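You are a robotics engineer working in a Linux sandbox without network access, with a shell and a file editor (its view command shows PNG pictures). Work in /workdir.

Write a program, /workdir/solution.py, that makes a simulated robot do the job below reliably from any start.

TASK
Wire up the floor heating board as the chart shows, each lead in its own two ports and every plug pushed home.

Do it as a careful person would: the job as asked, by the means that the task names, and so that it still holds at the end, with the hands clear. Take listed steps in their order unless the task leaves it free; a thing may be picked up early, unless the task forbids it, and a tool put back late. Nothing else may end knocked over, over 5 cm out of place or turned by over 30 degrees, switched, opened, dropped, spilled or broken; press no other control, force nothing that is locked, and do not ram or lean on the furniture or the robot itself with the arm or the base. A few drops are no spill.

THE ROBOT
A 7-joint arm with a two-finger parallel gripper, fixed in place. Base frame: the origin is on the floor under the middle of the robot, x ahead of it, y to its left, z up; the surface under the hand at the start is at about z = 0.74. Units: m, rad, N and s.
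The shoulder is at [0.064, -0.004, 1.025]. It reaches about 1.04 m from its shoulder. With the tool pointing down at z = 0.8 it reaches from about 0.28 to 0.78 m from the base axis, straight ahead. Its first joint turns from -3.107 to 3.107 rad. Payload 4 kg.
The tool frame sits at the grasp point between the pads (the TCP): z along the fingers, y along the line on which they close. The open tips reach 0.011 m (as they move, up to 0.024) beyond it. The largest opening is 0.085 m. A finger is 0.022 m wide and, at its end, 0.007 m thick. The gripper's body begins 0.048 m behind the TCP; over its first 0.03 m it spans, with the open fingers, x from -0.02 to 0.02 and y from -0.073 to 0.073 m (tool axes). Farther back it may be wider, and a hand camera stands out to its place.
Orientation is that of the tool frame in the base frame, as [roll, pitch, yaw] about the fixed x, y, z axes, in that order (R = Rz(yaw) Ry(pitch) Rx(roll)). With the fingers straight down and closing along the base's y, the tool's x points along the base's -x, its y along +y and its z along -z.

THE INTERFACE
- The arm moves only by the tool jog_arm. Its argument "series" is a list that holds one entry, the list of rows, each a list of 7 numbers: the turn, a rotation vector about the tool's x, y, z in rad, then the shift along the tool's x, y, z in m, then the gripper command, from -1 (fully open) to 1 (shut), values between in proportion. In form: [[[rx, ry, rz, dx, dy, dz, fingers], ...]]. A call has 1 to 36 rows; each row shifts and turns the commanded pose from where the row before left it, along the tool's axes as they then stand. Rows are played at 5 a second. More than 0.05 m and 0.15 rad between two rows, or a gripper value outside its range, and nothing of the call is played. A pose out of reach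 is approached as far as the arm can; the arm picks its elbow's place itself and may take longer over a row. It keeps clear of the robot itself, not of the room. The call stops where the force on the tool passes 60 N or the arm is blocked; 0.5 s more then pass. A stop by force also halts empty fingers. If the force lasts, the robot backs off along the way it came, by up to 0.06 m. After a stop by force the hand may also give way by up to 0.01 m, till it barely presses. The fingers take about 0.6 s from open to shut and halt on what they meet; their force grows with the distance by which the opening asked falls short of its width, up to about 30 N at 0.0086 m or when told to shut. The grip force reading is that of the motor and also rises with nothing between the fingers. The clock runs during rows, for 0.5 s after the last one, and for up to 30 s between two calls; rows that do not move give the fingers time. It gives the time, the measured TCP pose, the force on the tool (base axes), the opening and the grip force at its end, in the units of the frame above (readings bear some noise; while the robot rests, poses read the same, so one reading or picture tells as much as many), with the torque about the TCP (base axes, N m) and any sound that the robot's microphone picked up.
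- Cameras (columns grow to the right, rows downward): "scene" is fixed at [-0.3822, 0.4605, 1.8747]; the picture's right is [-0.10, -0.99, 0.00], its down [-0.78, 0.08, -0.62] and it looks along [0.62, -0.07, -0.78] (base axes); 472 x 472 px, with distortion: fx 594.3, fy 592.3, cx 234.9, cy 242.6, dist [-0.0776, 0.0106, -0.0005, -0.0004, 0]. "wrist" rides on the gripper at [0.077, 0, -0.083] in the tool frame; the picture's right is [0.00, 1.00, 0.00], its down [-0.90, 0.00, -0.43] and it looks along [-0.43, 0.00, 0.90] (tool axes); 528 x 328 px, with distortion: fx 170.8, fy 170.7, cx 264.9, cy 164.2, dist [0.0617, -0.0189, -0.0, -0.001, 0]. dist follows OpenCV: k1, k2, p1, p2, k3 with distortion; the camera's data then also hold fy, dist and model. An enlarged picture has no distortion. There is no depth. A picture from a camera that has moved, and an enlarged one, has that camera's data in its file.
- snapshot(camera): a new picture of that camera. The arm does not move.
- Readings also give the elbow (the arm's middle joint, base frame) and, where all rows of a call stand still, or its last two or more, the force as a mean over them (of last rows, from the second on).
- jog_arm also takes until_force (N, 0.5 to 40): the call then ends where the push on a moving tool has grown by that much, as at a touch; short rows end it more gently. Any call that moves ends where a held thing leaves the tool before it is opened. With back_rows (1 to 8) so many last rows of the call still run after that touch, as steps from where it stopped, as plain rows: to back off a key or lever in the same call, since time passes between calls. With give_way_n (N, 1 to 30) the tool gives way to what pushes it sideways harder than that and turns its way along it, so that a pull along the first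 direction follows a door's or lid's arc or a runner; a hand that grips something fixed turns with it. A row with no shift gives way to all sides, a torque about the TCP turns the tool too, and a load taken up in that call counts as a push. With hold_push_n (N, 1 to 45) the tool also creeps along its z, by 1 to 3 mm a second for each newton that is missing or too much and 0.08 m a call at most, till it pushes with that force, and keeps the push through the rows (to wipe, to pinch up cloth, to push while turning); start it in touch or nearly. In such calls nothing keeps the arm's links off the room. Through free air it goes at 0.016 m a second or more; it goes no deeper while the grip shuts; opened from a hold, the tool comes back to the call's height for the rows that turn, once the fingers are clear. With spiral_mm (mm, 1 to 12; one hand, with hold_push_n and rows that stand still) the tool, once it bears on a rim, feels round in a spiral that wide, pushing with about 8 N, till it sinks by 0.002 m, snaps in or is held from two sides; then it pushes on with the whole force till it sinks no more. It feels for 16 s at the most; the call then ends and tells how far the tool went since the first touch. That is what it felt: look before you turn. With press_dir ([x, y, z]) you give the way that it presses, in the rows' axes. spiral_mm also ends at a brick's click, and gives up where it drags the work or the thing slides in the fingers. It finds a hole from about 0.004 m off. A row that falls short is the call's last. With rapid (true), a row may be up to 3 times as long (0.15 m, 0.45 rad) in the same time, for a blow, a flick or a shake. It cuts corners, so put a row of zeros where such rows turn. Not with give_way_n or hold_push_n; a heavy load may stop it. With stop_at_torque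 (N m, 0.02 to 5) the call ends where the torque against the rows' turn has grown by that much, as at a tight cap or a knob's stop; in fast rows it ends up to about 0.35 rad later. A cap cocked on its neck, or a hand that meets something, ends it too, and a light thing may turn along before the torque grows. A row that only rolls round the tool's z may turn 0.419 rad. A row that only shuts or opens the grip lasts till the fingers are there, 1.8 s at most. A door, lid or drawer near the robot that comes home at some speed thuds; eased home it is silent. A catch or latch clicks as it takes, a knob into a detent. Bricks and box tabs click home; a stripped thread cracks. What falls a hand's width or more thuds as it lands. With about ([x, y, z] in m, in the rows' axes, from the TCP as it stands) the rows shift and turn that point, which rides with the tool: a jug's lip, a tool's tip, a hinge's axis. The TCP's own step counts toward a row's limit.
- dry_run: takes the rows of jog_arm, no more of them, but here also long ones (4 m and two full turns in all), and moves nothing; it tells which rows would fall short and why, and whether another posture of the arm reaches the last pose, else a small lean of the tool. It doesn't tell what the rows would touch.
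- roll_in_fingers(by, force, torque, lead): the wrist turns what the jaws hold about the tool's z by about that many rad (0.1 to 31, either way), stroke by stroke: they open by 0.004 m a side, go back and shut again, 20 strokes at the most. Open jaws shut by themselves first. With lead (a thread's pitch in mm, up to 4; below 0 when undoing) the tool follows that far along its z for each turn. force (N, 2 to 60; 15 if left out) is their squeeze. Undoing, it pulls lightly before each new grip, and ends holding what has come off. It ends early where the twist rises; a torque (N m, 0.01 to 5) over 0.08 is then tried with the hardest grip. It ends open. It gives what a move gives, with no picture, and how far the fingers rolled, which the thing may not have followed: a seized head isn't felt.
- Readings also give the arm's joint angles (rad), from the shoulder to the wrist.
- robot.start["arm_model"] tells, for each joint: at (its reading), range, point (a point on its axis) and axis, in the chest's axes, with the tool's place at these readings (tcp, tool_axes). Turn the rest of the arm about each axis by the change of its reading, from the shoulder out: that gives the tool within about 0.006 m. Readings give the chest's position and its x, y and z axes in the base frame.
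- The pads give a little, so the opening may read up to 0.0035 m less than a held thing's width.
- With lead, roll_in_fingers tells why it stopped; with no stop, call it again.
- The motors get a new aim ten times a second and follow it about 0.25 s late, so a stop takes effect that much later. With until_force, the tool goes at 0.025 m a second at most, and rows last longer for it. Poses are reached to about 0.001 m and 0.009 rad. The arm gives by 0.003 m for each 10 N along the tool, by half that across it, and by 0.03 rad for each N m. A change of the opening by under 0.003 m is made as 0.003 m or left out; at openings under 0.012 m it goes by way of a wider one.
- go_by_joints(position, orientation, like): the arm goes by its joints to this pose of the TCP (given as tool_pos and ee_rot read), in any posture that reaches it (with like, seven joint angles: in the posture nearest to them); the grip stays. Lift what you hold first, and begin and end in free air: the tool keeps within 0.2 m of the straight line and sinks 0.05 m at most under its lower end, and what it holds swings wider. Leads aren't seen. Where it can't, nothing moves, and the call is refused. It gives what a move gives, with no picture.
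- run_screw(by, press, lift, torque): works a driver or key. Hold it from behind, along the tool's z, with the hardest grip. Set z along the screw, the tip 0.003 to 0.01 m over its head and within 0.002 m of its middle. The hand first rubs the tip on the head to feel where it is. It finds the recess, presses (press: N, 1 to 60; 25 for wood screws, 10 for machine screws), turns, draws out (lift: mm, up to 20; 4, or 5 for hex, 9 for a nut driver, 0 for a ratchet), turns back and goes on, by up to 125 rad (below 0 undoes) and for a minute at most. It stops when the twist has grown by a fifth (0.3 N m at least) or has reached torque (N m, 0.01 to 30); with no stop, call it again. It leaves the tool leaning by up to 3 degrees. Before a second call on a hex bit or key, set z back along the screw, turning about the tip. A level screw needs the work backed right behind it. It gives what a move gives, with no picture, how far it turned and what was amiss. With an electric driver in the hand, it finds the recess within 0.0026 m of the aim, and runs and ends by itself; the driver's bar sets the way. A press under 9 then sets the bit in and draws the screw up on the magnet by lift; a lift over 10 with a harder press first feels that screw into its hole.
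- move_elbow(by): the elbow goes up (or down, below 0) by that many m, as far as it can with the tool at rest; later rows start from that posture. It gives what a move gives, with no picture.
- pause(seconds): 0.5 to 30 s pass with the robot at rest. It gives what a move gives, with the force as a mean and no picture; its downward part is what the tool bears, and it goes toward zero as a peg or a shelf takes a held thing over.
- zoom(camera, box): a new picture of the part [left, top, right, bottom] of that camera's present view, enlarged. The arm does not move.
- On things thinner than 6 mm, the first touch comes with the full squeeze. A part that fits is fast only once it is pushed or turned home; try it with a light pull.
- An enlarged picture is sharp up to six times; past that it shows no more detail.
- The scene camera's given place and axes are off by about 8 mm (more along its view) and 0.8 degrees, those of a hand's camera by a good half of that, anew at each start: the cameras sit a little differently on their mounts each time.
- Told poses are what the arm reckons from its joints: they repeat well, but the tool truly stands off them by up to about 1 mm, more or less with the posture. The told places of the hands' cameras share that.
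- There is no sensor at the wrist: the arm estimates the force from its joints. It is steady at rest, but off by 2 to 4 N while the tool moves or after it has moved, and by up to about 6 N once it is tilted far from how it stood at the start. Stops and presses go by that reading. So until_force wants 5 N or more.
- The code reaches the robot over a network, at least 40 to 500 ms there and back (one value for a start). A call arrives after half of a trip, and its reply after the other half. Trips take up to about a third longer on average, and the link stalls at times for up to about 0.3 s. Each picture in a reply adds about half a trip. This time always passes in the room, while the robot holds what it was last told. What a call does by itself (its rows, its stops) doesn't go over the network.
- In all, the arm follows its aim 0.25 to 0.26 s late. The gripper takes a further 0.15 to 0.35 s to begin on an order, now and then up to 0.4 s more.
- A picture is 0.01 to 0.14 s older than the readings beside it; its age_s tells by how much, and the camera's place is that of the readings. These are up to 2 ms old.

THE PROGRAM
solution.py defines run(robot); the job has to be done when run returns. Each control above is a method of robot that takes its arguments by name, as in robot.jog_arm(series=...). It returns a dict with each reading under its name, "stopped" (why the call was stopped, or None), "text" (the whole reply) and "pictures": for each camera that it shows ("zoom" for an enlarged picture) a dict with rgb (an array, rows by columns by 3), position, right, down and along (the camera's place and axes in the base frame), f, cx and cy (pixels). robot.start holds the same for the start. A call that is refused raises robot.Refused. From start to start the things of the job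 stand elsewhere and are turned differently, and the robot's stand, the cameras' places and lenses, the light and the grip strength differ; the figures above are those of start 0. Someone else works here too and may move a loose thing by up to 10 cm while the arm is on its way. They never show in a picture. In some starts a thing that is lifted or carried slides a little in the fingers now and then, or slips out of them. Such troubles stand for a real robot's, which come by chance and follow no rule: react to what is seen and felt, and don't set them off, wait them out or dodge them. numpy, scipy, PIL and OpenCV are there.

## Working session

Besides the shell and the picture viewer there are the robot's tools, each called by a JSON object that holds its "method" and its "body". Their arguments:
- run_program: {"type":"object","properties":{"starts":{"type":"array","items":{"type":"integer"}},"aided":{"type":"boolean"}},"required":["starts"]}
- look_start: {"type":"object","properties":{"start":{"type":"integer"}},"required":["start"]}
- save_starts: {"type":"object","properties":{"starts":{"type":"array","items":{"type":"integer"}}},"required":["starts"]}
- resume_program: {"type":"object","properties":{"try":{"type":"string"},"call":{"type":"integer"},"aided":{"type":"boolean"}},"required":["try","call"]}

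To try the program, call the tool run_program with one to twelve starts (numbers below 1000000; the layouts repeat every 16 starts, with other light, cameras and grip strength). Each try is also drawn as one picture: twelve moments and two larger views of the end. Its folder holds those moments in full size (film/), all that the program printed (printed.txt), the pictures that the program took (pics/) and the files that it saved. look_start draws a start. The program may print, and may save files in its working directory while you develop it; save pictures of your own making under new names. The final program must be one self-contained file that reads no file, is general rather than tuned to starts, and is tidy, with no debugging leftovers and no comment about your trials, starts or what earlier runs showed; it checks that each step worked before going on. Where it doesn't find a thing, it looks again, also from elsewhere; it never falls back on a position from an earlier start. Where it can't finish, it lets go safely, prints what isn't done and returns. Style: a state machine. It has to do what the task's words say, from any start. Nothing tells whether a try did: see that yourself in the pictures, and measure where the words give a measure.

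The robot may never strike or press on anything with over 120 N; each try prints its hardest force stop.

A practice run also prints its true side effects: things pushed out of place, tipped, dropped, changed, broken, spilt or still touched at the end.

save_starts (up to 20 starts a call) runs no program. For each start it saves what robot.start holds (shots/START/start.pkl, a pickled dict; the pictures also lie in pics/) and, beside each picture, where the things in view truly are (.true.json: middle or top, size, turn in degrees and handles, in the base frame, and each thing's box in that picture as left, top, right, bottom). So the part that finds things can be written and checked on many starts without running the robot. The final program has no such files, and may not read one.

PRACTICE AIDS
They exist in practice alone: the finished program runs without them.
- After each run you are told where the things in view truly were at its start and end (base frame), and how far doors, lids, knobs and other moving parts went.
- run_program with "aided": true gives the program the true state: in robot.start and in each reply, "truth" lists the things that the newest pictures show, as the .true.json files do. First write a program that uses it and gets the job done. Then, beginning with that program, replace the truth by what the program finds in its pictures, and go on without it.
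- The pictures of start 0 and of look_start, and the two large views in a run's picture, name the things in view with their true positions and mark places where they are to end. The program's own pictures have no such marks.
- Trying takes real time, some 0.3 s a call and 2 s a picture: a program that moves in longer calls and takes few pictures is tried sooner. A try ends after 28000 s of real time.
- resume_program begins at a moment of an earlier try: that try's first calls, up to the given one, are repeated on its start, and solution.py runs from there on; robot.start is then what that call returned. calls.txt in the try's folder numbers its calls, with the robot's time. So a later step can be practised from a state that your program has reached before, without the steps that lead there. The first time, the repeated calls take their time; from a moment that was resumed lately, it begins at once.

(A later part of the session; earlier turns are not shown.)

{"method": "run_program", "body": {"starts": [606,752,719,711,721,707,757,744,734,730,751,733]}}

```text
start 606: the program ran to its end; ended at 55 s after 27 calls; force stops 0; side effects: none; picture: runs/020_start606/film.png
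truly, at the start (base frame, m): red lead middle [0.219, 0.369, 0.743]; red plug middle [0.27, 0.48, 0.748], turned -52.0 degrees; red plug middle [0.339, 0.391, 0.748], turned -52.0 degrees; blue lead middle [0.045, 0.441, 0.743]; blue plug middle [0.112, 0.544, 0.748], turned -60.0 degrees; blue plug middle [0.167, 0.446, 0.748], turned -60.0 degrees; yellow lead middle [0.431, 0.185, 0.743]; yellow plug middle [0.455, 0.304, 0.748], turned -40.0 degrees; yellow plug middle [0.543, 0.235, 0.748], turned -40.0 degrees; green lead middle [0.537, 0.04, 0.743]; green plug middle [0.498, 0.156, 0.748], turned -9.0 degrees; green plug middle [0.609, 0.139, 0.748], turned -9.0 degrees; black lead middle [0.358, 0.236, 0.744]; black plug middle [0.426, 0.339, 0.748], turned -61.0 degrees; black plug middle [0.48, 0.241, 0.748], turned -60.0 degrees
truly, at the end (base frame, m): red lead middle [0.219, 0.369, 0.743]; red plug middle [0.27, 0.48, 0.748], turned -52.0 degrees; red plug middle [0.339, 0.391, 0.748], turned -52.0 degrees; blue lead middle [0.045, 0.441, 0.743]; blue plug middle [0.112, 0.544, 0.748], turned -60.0 degrees; blue plug middle [0.167, 0.446, 0.748], turned -60.0 degrees; yellow lead middle [0.431, 0.185, 0.743]; yellow plug middle [0.455, 0.304, 0.748], turned -40.0 degrees; yellow plug middle [0.543, 0.235, 0.748], turned -40.0 degrees; green lead middle [0.537, 0.04, 0.743]; green plug middle [0.498, 0.156, 0.748], turned -9.0 degrees; green plug middle [0.609, 0.139, 0.748], turned -9.0 degrees; black lead middle [0.358, 0.236, 0.744]; black plug middle [0.426, 0.339, 0.748], turned -61.0 degrees; black plug middle [0.48, 0.241, 0.748], turned -60.0 degrees; wiring chart middle [0.737, 0.521, 0.873], turned -46.0 degrees
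[2] posture [0.141, 0.122, -0.705, 1.651, -3.058, -1.395, -0.08] 15.1 | [24] board [0.465  0.3875 0.7854] 45.674950364126694 [-3.2404  2.9224 -2.5086] 0.2634210254996077 36 | [27] {'red': [0, 3], 'blue': [1, 5], 'yellow': [2, 4], 'green': [7, 8], 'black': [6, 9]}
Not done: these leads are not home at both ends: red, blue, yellow, green, black.

start 752: the program ran to its end; ended at 48 s after 27 calls; force stops 0; side effects: none; picture: runs/020_start752/film.png
truly, at the start (base frame, m): red lead middle [0.299, 0.287, 0.744]; red plug middle [0.366, 0.392, 0.748], turned -57.0 degrees; red plug middle [0.42, 0.291, 0.748], turned -60.0 degrees; blue lead middle [0.146, 0.467, 0.743]; blue plug middle [0.213, 0.569, 0.748], turned -60.0 degrees; blue plug middle [0.268, 0.472, 0.748], turned -60.0 degrees; yellow lead middle [0.388, 0.269, 0.743]; yellow plug middle [0.459, 0.369, 0.748], turned -63.0 degrees; yellow plug middle [0.51, 0.269, 0.748], turned -63.0 degrees; green lead middle [0.516, 0.024, 0.742]; green plug middle [0.583, 0.128, 0.748], turned -52.0 degrees; green plug middle [0.626, 0.047, 0.748], turned -52.0 degrees; black lead middle [0.527, 0.135, 0.743]; black plug middle [0.563, 0.251, 0.748], turned -44.0 degrees; black plug middle [0.643, 0.173, 0.748], turned -44.0 degrees
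truly, at the end (base frame, m): red lead middle [0.299, 0.287, 0.744]; red plug middle [0.366, 0.392, 0.748], turned -57.0 degrees; red plug middle [0.42, 0.291, 0.748], turned -60.0 degrees; blue lead middle [0.146, 0.467, 0.743]; blue plug middle [0.213, 0.569, 0.748], turned -60.0 degrees; blue plug middle [0.268, 0.472, 0.748], turned -60.0 degrees; yellow lead middle [0.388, 0.269, 0.743]; yellow plug middle [0.459, 0.369, 0.748], turned -63.0 degrees; yellow plug middle [0.51, 0.269, 0.748], turned -63.0 degrees; green lead middle [0.516, 0.024, 0.742]; green plug middle [0.583, 0.128, 0.748], turned -52.0 degrees; green plug middle [0.626, 0.047, 0.748], turned -52.0 degrees; black lead middle [0.527, 0.135, 0.743]; black plug middle [0.563, 0.251, 0.748], turned -44.0 degrees; black plug middle [0.643, 0.173, 0.748], turned -44.0 degrees; wiring chart middle [0.68, 0.673, 0.873], turned -47.0 degrees
[2] posture [0.068, 0.356, -0.737, 1.41, -2.904, -1.464, -0.007] 14.5 | [24] board [0.5376 0.3807 0.7857] 44.949377455805234 [-1.1868 -0.931  -0.6335] 0.14801574146347754 35 | [27] {'red': [0, 3], 'blue': [1, 5], 'yellow': [2, 4], 'green': [7, 8], 'black': [6, 9]}
Not done: these leads are not home at both ends: red, blue, yellow, green, black.

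start 719: the program ran to its end; ended at 54 s after 27 calls; force stops 0; side effects: none; picture: runs/020_start719/film.png
truly, at the start (base frame, m): red lead middle [0.232, 0.245, 0.742]; red plug middle [0.279, 0.358, 0.748], turned -50.0 degrees; red plug middle [0.352, 0.272, 0.748], turned -50.0 degrees; blue lead middle [0.112, 0.372, 0.742]; blue plug middle [0.082, 0.49, 0.748], turned -13.0 degrees; blue plug middle [0.191, 0.464, 0.748], turned -13.0 degrees; yellow lead middle [0.313, 0.261, 0.744]; yellow plug middle [0.372, 0.368, 0.748], turned -56.0 degrees; yellow plug middle [0.435, 0.276, 0.748], turned -56.0 degrees; green lead middle [0.532, 0.012, 0.743]; green plug middle [0.597, 0.108, 0.748], turned -62.0 degrees; green plug middle [0.655, 0.029, 0.748], turned -62.0 degrees; black lead middle [0.473, 0.132, 0.743]; black plug middle [0.509, 0.25, 0.748], turned -39.0 degrees; black plug middle [0.582, 0.178, 0.748], turned -41.0 degrees
truly, at the end (base frame, m): red lead middle [0.232, 0.245, 0.742]; red plug middle [0.279, 0.358, 0.748], turned -50.0 degrees; red plug middle [0.352, 0.272, 0.748], turned -50.0 degrees; blue lead middle [0.112, 0.372, 0.742]; blue plug middle [0.082, 0.49, 0.748], turned -13.0 degrees; blue plug middle [0.191, 0.464, 0.748], turned -13.0 degrees; yellow lead middle [0.313, 0.261, 0.744]; yellow plug middle [0.372, 0.368, 0.748], turned -56.0 degrees; yellow plug middle [0.435, 0.276, 0.748], turned -56.0 degrees; green lead middle [0.532, 0.012, 0.743]; green plug middle [0.597, 0.108, 0.748], turned -62.0 degrees; green plug middle [0.655, 0.029, 0.748], turned -62.0 degrees; black lead middle [0.473, 0.132, 0.743]; black plug middle [0.509, 0.25, 0.748], turned -39.0 degrees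; black plug middle [0.582, 0.178, 0.748], turned -41.0 degrees; wiring chart middle [0.581, 0.651, 0.873], turned -34.0 degrees
[2] posture [0.157, 0.11, -0.7, 1.662, -3.067, -1.396, -0.098] 15.4 | [24] board [0.4664 0.3824 0.7857] 44.98018251597316 [ 2.1668 -5.2215  4.9371] 0.099576816876545 34 | [27] {'red': [0, 3], 'blue': [1, 5], 'yellow': [2, 4], 'green': [7, 8], 'black': [6, 9]}
Not done: these leads are not home at both ends: red, blue, yellow, green, black.

start 711: the program ran to its end; ended at 57 s after 28 calls; force stops 0; side effects: none; picture: runs/020_start711/film.png
truly, at the start (base frame, m): red lead middle [0.395, 0.212, 0.743]; red plug middle [0.437, 0.329, 0.748], turned -48.0 degrees; red plug middle [0.511, 0.243, 0.748], turned -44.0 degrees; blue lead middle [0.258, 0.302, 0.743]; blue plug middle [0.286, 0.421, 0.748], turned -41.0 degrees; blue plug middle [0.371, 0.348, 0.748], turned -41.0 degrees; yellow lead middle [0.447, 0.136, 0.746]; yellow plug middle [0.467, 0.258, 0.748], turned -35.0 degrees; yellow plug middle [0.552, 0.193, 0.748], turned -32.0 degrees; green lead middle [0.74, -0.123, 0.743]; green plug middle [0.709, -0.005, 0.748], turned -13.0 degrees; green plug middle [0.818, -0.029, 0.748], turned -13.0 degrees; black lead middle [0.516, 0.062, 0.743]; black plug middle [0.589, 0.155, 0.748], turned -67.0 degrees; black plug middle [0.64, 0.059, 0.748], turned -65.0 degrees
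truly, at the end (base frame, m): red lead middle [0.395, 0.212, 0.743]; red plug middle [0.437, 0.329, 0.748], turned -48.0 degrees; red plug middle [0.511, 0.243, 0.748], turned -44.0 degrees; blue lead middle [0.258, 0.302, 0.743]; blue plug middle [0.286, 0.421, 0.748], turned -41.0 degrees; blue plug middle [0.371, 0.348, 0.748], turned -41.0 degrees; yellow lead middle [0.447, 0.136, 0.746]; yellow plug middle [0.467, 0.258, 0.748], turned -35.0 degrees; yellow plug middle [0.552, 0.193, 0.748], turned -32.0 degrees; green lead middle [0.74, -0.123, 0.743]; green plug middle [0.709, -0.005, 0.748], turned -13.0 degrees; green plug middle [0.818, -0.029, 0.748], turned -13.0 degrees; black lead middle [0.516, 0.062, 0.743]; black plug middle [0.589, 0.155, 0.748], turned -67.0 degrees; black plug middle [0.64, 0.059, 0.748], turned -65.0 degrees; wiring chart middle [0.725, 0.532, 0.873], turned -49.0 degrees
[1] refused 0.0 -0.04 | [2] posture [-0.41, 0.262, -0.979, 1.538, -2.923, -1.461, 0.204] 18.2 | [24] board [0.5719 0.2766 0.7857] 45.02577786557019 [3.4518 0.6982 3.69  ] 0.09499416446180332 37 | [27] {'red': [0, 3], 'blue': [1, 5], 'yellow': [2, 4], 'green': [7, 8], 'black': [6, 9]}
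Not done: these leads are not home at both ends: red, blue, yellow, green, black.

start 721: the program ran to its end; ended at 44 s after 28 calls; force stops 0; side effects: none; picture: runs/020_start721/film.png
truly, at the start (base frame, m): red lead middle [0.424, 0.18, 0.741]; red plug middle [0.408, 0.301, 0.748], turned -20.0 degrees; red plug middle [0.513, 0.263, 0.748], turned -20.0 degrees; blue lead middle [0.377, 0.322, 0.743]; blue plug middle [0.355, 0.442, 0.748], turned -17.0 degrees; blue plug middle [0.462, 0.41, 0.748], turned -17.0 degrees; yellow lead middle [0.602, 0.171, 0.743]; yellow plug middle [0.642, 0.286, 0.748], turned -46.0 degrees; yellow plug middle [0.719, 0.206, 0.748], turned -46.0 degrees; green lead middle [0.657, -0.045, 0.742]; green plug middle [0.712, 0.064, 0.748], turned -54.0 degrees; green plug middle [0.778, -0.026, 0.748], turned -54.0 degrees; black lead middle [0.652, 0.11, 0.744]; black plug middle [0.682, 0.235, 0.748], turned -37.0 degrees; black plug middle [0.758, 0.152, 0.748], turned -36.0 degrees
truly, at the end (base frame, m): red lead middle [0.424, 0.18, 0.741]; red plug middle [0.408, 0.301, 0.748], turned -20.0 degrees; red plug middle [0.513, 0.263, 0.748], turned -20.0 degrees; blue lead middle [0.377, 0.322, 0.743]; blue plug middle [0.355, 0.442, 0.748], turned -17.0 degrees; blue plug middle [0.462, 0.41, 0.748], turned -17.0 degrees; yellow lead middle [0.602, 0.171, 0.743]; yellow plug middle [0.642, 0.286, 0.748], turned -46.0 degrees; yellow plug middle [0.719, 0.206, 0.748], turned -46.0 degrees; green lead middle [0.657, -0.045, 0.742]; green plug middle [0.712, 0.064, 0.748], turned -54.0 degrees; green plug middle [0.778, -0.026, 0.748], turned -54.0 degrees; black lead middle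 [0.652, 0.11, 0.744]; black plug middle [0.682, 0.235, 0.748], turned -37.0 degrees; black plug middle [0.758, 0.152, 0.748], turned -36.0 degrees; wiring chart middle [0.929, 0.462, 0.873], turned -34.0 degrees
[1] refused 0.0 -0.04 | [2] posture [-0.03, 0.564, -0.88, 1.143, -2.714, -1.611, 0.037] 14.0 | [24] board [0.6431 0.3471 0.7858] 45.004887955673674 [ 4.9858 -3.9052  1.77  ] 0.10868017674231698 36 | [27] {'red': [0, 3], 'blue': [1, 5], 'yellow': [2, 4], 'green': [7, 8], 'black': [6, 9]}
Not done: these leads are not home at both ends: red, blue, yellow, green, black.

start 707: the program ran to its end; ended at 42 s after 27 calls; force stops 0; side effects: none; picture: runs/020_start707/film.png
truly, at the start (base frame, m): red lead middle [0.241, 0.301, 0.743]; red plug middle [0.253, 0.419, 0.748], turned -38.0 degrees; red plug middle [0.358, 0.357, 0.748], turned -38.0 degrees; blue lead middle [0.065, 0.573, 0.743]; blue plug middle [0.111, 0.687, 0.748], turned -49.0 degrees; blue plug middle [0.184, 0.602, 0.748], turned -49.0 degrees; yellow lead middle [0.267, 0.307, 0.744]; yellow plug middle [0.33, 0.413, 0.748], turned -58.0 degrees; yellow plug middle [0.394, 0.308, 0.748], turned -63.0 degrees; green lead middle [0.559, 0.057, 0.743]; green plug middle [0.589, 0.175, 0.748], turned -42.0 degrees; green plug middle [0.673, 0.101, 0.748], turned -41.0 degrees; black lead middle [0.383, 0.209, 0.743]; black plug middle [0.444, 0.315, 0.748], turned -57.0 degrees; black plug middle [0.505, 0.221, 0.748], turned -57.0 degrees
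truly, at the end (base frame, m): red lead middle [0.241, 0.301, 0.743]; red plug middle [0.253, 0.419, 0.748], turned -38.0 degrees; red plug middle [0.358, 0.357, 0.748], turned -38.0 degrees; blue lead middle [0.065, 0.573, 0.743]; blue plug middle [0.111, 0.687, 0.748], turned -49.0 degrees; blue plug middle [0.184, 0.602, 0.748], turned -49.0 degrees; yellow lead middle [0.267, 0.307, 0.744]; yellow plug middle [0.33, 0.413, 0.748], turned -58.0 degrees; yellow plug middle [0.394, 0.308, 0.748], turned -63.0 degrees; green lead middle [0.559, 0.057, 0.743]; green plug middle [0.589, 0.175, 0.748], turned -42.0 degrees; green plug middle [0.673, 0.101, 0.748], turned -41.0 degrees; black lead middle [0.383, 0.209, 0.743]; black plug middle [0.444, 0.315, 0.748], turned -57.0 degrees; black plug middle [0.505, 0.221, 0.748], turned -57.0 degrees; wiring chart middle [0.574, 0.675, 0.873], turned -40.0 degrees
[2] posture [0.086, 0.162, -0.873, 1.634, -3.016, -1.403, -0.19] 12.2 | [24] board [0.4312 0.4166 0.7859] 44.99348827388299 [-2.6132 -0.6339 -6.1349] 0.167229092357058 36 | [27] {'red': [0, 3], 'blue': [1, 5], 'yellow': [2, 4], 'green': [7, 8], 'black': [6, 9]}
Not done: these leads are not home at both ends: red, blue, yellow, green, black.

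start 757: the program ran to its end; ended at 55 s after 27 calls; force stops 0; side effects: none; picture: runs/020_start757/film.png
truly, at the start (base frame, m): red lead middle [0.395, 0.179, 0.744]; red plug middle [0.454, 0.29, 0.748], turned -51.0 degrees; red plug middle [0.513, 0.194, 0.748], turned -54.0 degrees; blue lead middle [0.29, 0.233, 0.743]; blue plug middle [0.294, 0.355, 0.748], turned -29.0 degrees; blue plug middle [0.392, 0.3, 0.748], turned -31.0 degrees; yellow lead middle [0.456, 0.131, 0.743]; yellow plug middle [0.479, 0.252, 0.748], turned -39.0 degrees; yellow plug middle [0.566, 0.182, 0.748], turned -39.0 degrees; green lead middle [0.658, -0.132, 0.743]; green plug middle [0.653, -0.01, 0.748], turned -25.0 degrees; green plug middle [0.755, -0.057, 0.748], turned -25.0 degrees; black lead middle [0.539, -0.01, 0.743]; black plug middle [0.537, 0.112, 0.748], turned -27.0 degrees; black plug middle [0.637, 0.062, 0.748], turned -27.0 degrees
truly, at the end (base frame, m): red lead middle [0.395, 0.179, 0.744]; red plug middle [0.454, 0.29, 0.748], turned -51.0 degrees; red plug middle [0.513, 0.194, 0.748], turned -54.0 degrees; blue lead middle [0.29, 0.233, 0.743]; blue plug middle [0.294, 0.355, 0.748], turned -29.0 degrees; blue plug middle [0.392, 0.3, 0.748], turned -31.0 degrees; yellow lead middle [0.456, 0.131, 0.743]; yellow plug middle [0.479, 0.252, 0.748], turned -39.0 degrees; yellow plug middle [0.566, 0.182, 0.748], turned -39.0 degrees; green lead middle [0.658, -0.132, 0.743]; green plug middle [0.653, -0.01, 0.748], turned -25.0 degrees; green plug middle [0.755, -0.057, 0.748], turned -25.0 degrees; black lead middle [0.539, -0.01, 0.743]; black plug middle [0.537, 0.112, 0.748], turned -27.0 degrees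; black plug middle [0.637, 0.062, 0.748], turned -27.0 degrees; wiring chart middle [0.857, 0.379, 0.873], turned -35.0 degrees
[2] posture [-0.4, 0.379, -0.988, 1.457, -2.822, -1.473, 0.208] 23.6 | [24] board [0.5718 0.2755 0.7853] 45.14711908165963 [ 0.2261 -1.7631 -9.635 ] 0.09854258103396069 33 | [27] {'red': [0, 3], 'blue': [1, 5], 'yellow': [2, 4], 'green': [7, 8], 'black': [6, 9]}
Not done: these leads are not home at both ends: red, blue, yellow, green, black.

start 744: the program ran to its end; ended at 55 s after 29 calls; force stops 0; side effects: none; picture: runs/020_start744/film.png
truly, at the start (base frame, m): red lead middle [0.344, 0.161, 0.738]; red plug middle [0.368, 0.28, 0.748], turned -39.0 degrees; red plug middle [0.456, 0.21, 0.748], turned -39.0 degrees; blue lead middle [0.215, 0.335, 0.742]; blue plug middle [0.275, 0.441, 0.748], turned -57.0 degrees; blue plug middle [0.337, 0.348, 0.748], turned -57.0 degrees; yellow lead middle [0.393, 0.268, 0.743]; yellow plug middle [0.434, 0.384, 0.748], turned -47.0 degrees; yellow plug middle [0.511, 0.301, 0.748], turned -47.0 degrees; green lead middle [0.624, 0.011, 0.743]; green plug middle [0.722, 0.083, 0.748], turned -81.0 degrees; green plug middle [0.74, -0.028, 0.748], turned -81.0 degrees; black lead middle [0.524, 0.142, 0.743]; black plug middle [0.609, 0.23, 0.748], turned -71.0 degrees; black plug middle [0.645, 0.124, 0.748], turned -71.0 degrees
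truly, at the end (base frame, m): red lead middle [0.344, 0.161, 0.738]; red plug middle [0.368, 0.28, 0.748], turned -39.0 degrees; red plug middle [0.456, 0.21, 0.748], turned -39.0 degrees; blue lead middle [0.215, 0.335, 0.742]; blue plug middle [0.275, 0.441, 0.748], turned -57.0 degrees; blue plug middle [0.337, 0.348, 0.748], turned -57.0 degrees; yellow lead middle [0.393, 0.268, 0.743]; yellow plug middle [0.434, 0.384, 0.748], turned -47.0 degrees; yellow plug middle [0.511, 0.301, 0.748], turned -47.0 degrees; green lead middle [0.624, 0.011, 0.743]; green plug middle [0.722, 0.083, 0.748], turned -81.0 degrees; green plug middle [0.74, -0.028, 0.748], turned -81.0 degrees; black lead middle [0.524, 0.142, 0.743]; black plug middle [0.609, 0.23, 0.748], turned -71.0 degrees; black plug middle [0.645, 0.124, 0.748], turned -71.0 degrees; wiring chart middle [0.789, 0.536, 0.873], turned -45.0 degrees
[1] refused 0.0 -0.04 | [1] refused 0.0 -0.03111111111111111 | [2] posture [0.016, 0.361, -0.703, 1.335, -2.913, -1.529, 0.115] 25.8 | [24] board [0.5721 0.3456 0.7855] 45.06022925535988 [-4.9443 -3.3941 -1.3224] 0.16537003141138404 36 | [27] {'red': [0, 3], 'blue': [1, 5], 'yellow': [2, 4], 'green': [7, 8], 'black': [6, 9]}
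Not done: these leads are not home at both ends: red, blue, yellow, green, black.

start 734: the program ran to its end; ended at 49 s after 27 calls; force stops 0; side effects: none; picture: runs/020_start734/film.png
truly, at the start (base frame, m): red lead middle [0.219, 0.369, 0.743]; red plug middle [0.27, 0.48, 0.748], turned -52.0 degrees; red plug middle [0.339, 0.391, 0.748], turned -52.0 degrees; blue lead middle [0.045, 0.441, 0.743]; blue plug middle [0.112, 0.544, 0.748], turned -60.0 degrees; blue plug middle [0.167, 0.446, 0.748], turned -60.0 degrees; yellow lead middle [0.431, 0.185, 0.743]; yellow plug middle [0.455, 0.304, 0.748], turned -40.0 degrees; yellow plug middle [0.543, 0.235, 0.748], turned -40.0 degrees; green lead middle [0.537, 0.04, 0.743]; green plug middle [0.498, 0.156, 0.748], turned -9.0 degrees; green plug middle [0.609, 0.139, 0.748], turned -9.0 degrees; black lead middle [0.358, 0.236, 0.744]; black plug middle [0.426, 0.339, 0.748], turned -61.0 degrees; black plug middle [0.48, 0.241, 0.748], turned -60.0 degrees
truly, at the end (base frame, m): red lead middle [0.219, 0.369, 0.743]; red plug middle [0.27, 0.48, 0.748], turned -52.0 degrees; red plug middle [0.339, 0.391, 0.748], turned -52.0 degrees; blue lead middle [0.045, 0.441, 0.743]; blue plug middle [0.112, 0.544, 0.748], turned -60.0 degrees; blue plug middle [0.167, 0.446, 0.748], turned -60.0 degrees; yellow lead middle [0.431, 0.185, 0.743]; yellow plug middle [0.455, 0.304, 0.748], turned -40.0 degrees; yellow plug middle [0.543, 0.235, 0.748], turned -40.0 degrees; green lead middle [0.537, 0.04, 0.743]; green plug middle [0.498, 0.156, 0.748], turned -9.0 degrees; green plug middle [0.609, 0.139, 0.748], turned -9.0 degrees; black lead middle [0.358, 0.236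, 0.744]; black plug middle [0.426, 0.339, 0.748], turned -61.0 degrees; black plug middle [0.48, 0.241, 0.748], turned -60.0 degrees; wiring chart middle [0.737, 0.521, 0.873], turned -46.0 degrees
[2] posture [0.096, 0.124, -0.705, 1.649, -3.06, -1.396, -0.016] 16.1 | [24] board [0.4646 0.3812 0.7848] 44.99100216310099 [ 3.8     1.3358 -8.4481] 0.25364086380427575 32 | [27] {'red': [0, 3], 'blue': [1, 5], 'yellow': [2, 4], 'green': [7, 8], 'black': [6, 9]}
Not done: these leads are not home at both ends: red, blue, yellow, green, black.

start 730: the program ran to its end; ended at 53 s after 27 calls; force stops 0; side effects: none; picture: runs/020_start730/film.png
truly, at the start (base frame, m): red lead middle [0.315, 0.251, 0.745]; red plug middle [0.344, 0.371, 0.748], turned -52.0 degrees; red plug middle [0.463, 0.245, 0.748], turned -74.0 degrees; blue lead middle [0.132, 0.476, 0.743]; blue plug middle [0.215, 0.565, 0.748], turned -70.0 degrees; blue plug middle [0.253, 0.46, 0.748], turned -70.0 degrees; yellow lead middle [0.403, 0.223, 0.744]; yellow plug middle [0.422, 0.344, 0.748], turned -38.0 degrees; yellow plug middle [0.512, 0.278, 0.748], turned -36.0 degrees; green lead middle [0.445, 0.016, 0.741]; green plug middle [0.508, 0.121, 0.748], turned -58.0 degrees; green plug middle [0.567, 0.026, 0.748], turned -58.0 degrees; black lead middle [0.386, 0.217, 0.744]; black plug middle [0.468, 0.311, 0.748], turned -66.0 degrees; black plug middle [0.507, 0.203, 0.748], turned -70.0 degrees
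truly, at the end (base frame, m): red lead middle [0.315, 0.251, 0.745]; red plug middle [0.344, 0.371, 0.748], turned -52.0 degrees; red plug middle [0.463, 0.245, 0.748], turned -74.0 degrees; blue lead middle [0.132, 0.476, 0.743]; blue plug middle [0.215, 0.565, 0.748], turned -70.0 degrees; blue plug middle [0.253, 0.46, 0.748], turned -70.0 degrees; yellow lead middle [0.403, 0.223, 0.744]; yellow plug middle [0.422, 0.344, 0.748], turned -38.0 degrees; yellow plug middle [0.512, 0.278, 0.748], turned -36.0 degrees; green lead middle [0.445, 0.016, 0.741]; green plug middle [0.508, 0.121, 0.748], turned -58.0 degrees; green plug middle [0.567, 0.026, 0.748], turned -58.0 degrees; black lead middle [0.386, 0.217, 0.744]; black plug middle [0.468, 0.311, 0.748], turned -66.0 degrees; black plug middle [0.507, 0.203, 0.748], turned -70.0 degrees; wiring chart middle [0.637, 0.571, 0.873], turned -44.0 degrees
[2] posture [-0.044, 0.206, -0.812, 1.583, -2.986, -1.419, 0.012] 15.1 | [24] board [0.5027 0.3455 0.785 ] 44.96964396857137 [-4.9431 -1.7957 -5.5523] 0.1454097676617879 36 | [27] {'red': [0, 3], 'blue': [1, 5], 'yellow': [2, 4], 'green': [7, 8], 'black': [6, 9]}
Not done: these leads are not home at both ends: red, blue, yellow, green, black.

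start 751: the program ran to its end; ended at 44 s after 29 calls; force stops 0; side effects: none; picture: runs/020_start751/film.png
truly, at the start (base frame, m): red lead middle [0.232, 0.245, 0.742]; red plug middle [0.279, 0.358, 0.748], turned -50.0 degrees; red plug middle [0.352, 0.272, 0.748], turned -50.0 degrees; blue lead middle [0.112, 0.372, 0.742]; blue plug middle [0.082, 0.49, 0.748], turned -13.0 degrees; blue plug middle [0.191, 0.464, 0.748], turned -13.0 degrees; yellow lead middle [0.313, 0.261, 0.744]; yellow plug middle [0.372, 0.368, 0.748], turned -56.0 degrees; yellow plug middle [0.435, 0.276, 0.748], turned -56.0 degrees; green lead middle [0.532, 0.012, 0.743]; green plug middle [0.597, 0.108, 0.748], turned -62.0 degrees; green plug middle [0.655, 0.029, 0.748], turned -62.0 degrees; black lead middle [0.473, 0.132, 0.743]; black plug middle [0.509, 0.25, 0.748], turned -39.0 degrees; black plug middle [0.582, 0.178, 0.748], turned -41.0 degrees
truly, at the end (base frame, m): red lead middle [0.232, 0.245, 0.742]; red plug middle [0.279, 0.358, 0.748], turned -50.0 degrees; red plug middle [0.352, 0.272, 0.748], turned -50.0 degrees; blue lead middle [0.112, 0.372, 0.742]; blue plug middle [0.082, 0.49, 0.748], turned -13.0 degrees; blue plug middle [0.191, 0.464, 0.748], turned -13.0 degrees; yellow lead middle [0.313, 0.261, 0.744]; yellow plug middle [0.372, 0.368, 0.748], turned -56.0 degrees; yellow plug middle [0.435, 0.276, 0.748], turned -56.0 degrees; green lead middle [0.532, 0.012, 0.743]; green plug middle [0.597, 0.108, 0.748], turned -62.0 degrees; green plug middle [0.655, 0.029, 0.748], turned -62.0 degrees; black lead middle [0.473, 0.132, 0.743]; black plug middle [0.509, 0.25, 0.748], turned -39.0 degrees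; black plug middle [0.582, 0.178, 0.748], turned -41.0 degrees; wiring chart middle [0.581, 0.651, 0.873], turned -34.0 degrees
[4] posture [0.079, 0.147, -0.738, 1.632, -3.039, -1.4, -0.044] 14.7 | [26] board [0.4664 0.382  0.7849] 45.02690945700142 [ 2.1032 -0.5928 -5.0057] 0.13707809416124916 34 | [29] {'red': [0, 3], 'blue': [1, 5], 'yellow': [2, 4], 'green': [7, 8], 'black': [6, 9]}
Not done: these leads are not home at both ends: red, blue, yellow, green, black.

start 733: the program ran to its end; ended at 43 s after 27 calls; force stops 0; side effects: none; picture: runs/020_start733/film.png
truly, at the start (base frame, m): red lead middle [0.251, 0.39, 0.743]; red plug middle [0.236, 0.511, 0.748], turned -20.0 degrees; red plug middle [0.341, 0.473, 0.748], turned -20.0 degrees; blue lead middle [0.117, 0.536, 0.743]; blue plug middle [0.11, 0.658, 0.748], turned -24.0 degrees; blue plug middle [0.213, 0.613, 0.748], turned -24.0 degrees; yellow lead middle [0.352, 0.307, 0.743]; yellow plug middle [0.371, 0.427, 0.748], turned -37.0 degrees; yellow plug middle [0.461, 0.361, 0.748], turned -37.0 degrees; green lead middle [0.622, 0.079, 0.743]; green plug middle [0.648, 0.199, 0.748], turned -40.0 degrees; green plug middle [0.735, 0.127, 0.748], turned -40.0 degrees; black lead middle [0.321, 0.202, 0.74]; black plug middle [0.342, 0.323, 0.749], turned -38.0 degrees; black plug middle [0.431, 0.254, 0.748], turned -38.0 degrees
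truly, at the end (base frame, m): blue lead middle [0.117, 0.536, 0.743]; blue plug middle [0.11, 0.658, 0.748], turned -24.0 degrees; yellow lead middle [0.352, 0.307, 0.743]; yellow plug middle [0.461, 0.361, 0.748], turned -37.0 degrees; green lead middle [0.622, 0.079, 0.743]; green plug middle [0.648, 0.199, 0.748], turned -40.0 degrees; green plug middle [0.735, 0.127, 0.748], turned -40.0 degrees; black lead middle [0.321, 0.202, 0.74]; black plug middle [0.342, 0.323, 0.749], turned -38.0 degrees; black plug middle [0.431, 0.254, 0.748], turned -38.0 degrees; wiring chart middle [0.604, 0.711, 0.873], turned -58.0 degrees
[2] posture [0.182, 0.354, -0.967, 1.475, -2.85, -1.463, -0.372] 11.7 | [24] board [0.4666 0.4528 0.785 ] 45.04021684614677 [ 1.8721 -5.3984  0.1206] 0.14318180427217359 36 | [27] {'red': [0, 3], 'blue': [1, 5], 'yellow': [2, 4], 'green': [7, 8], 'black': [6, 9]}
Not done: these leads are not home at both ends: red, blue, yellow, green, black.
```

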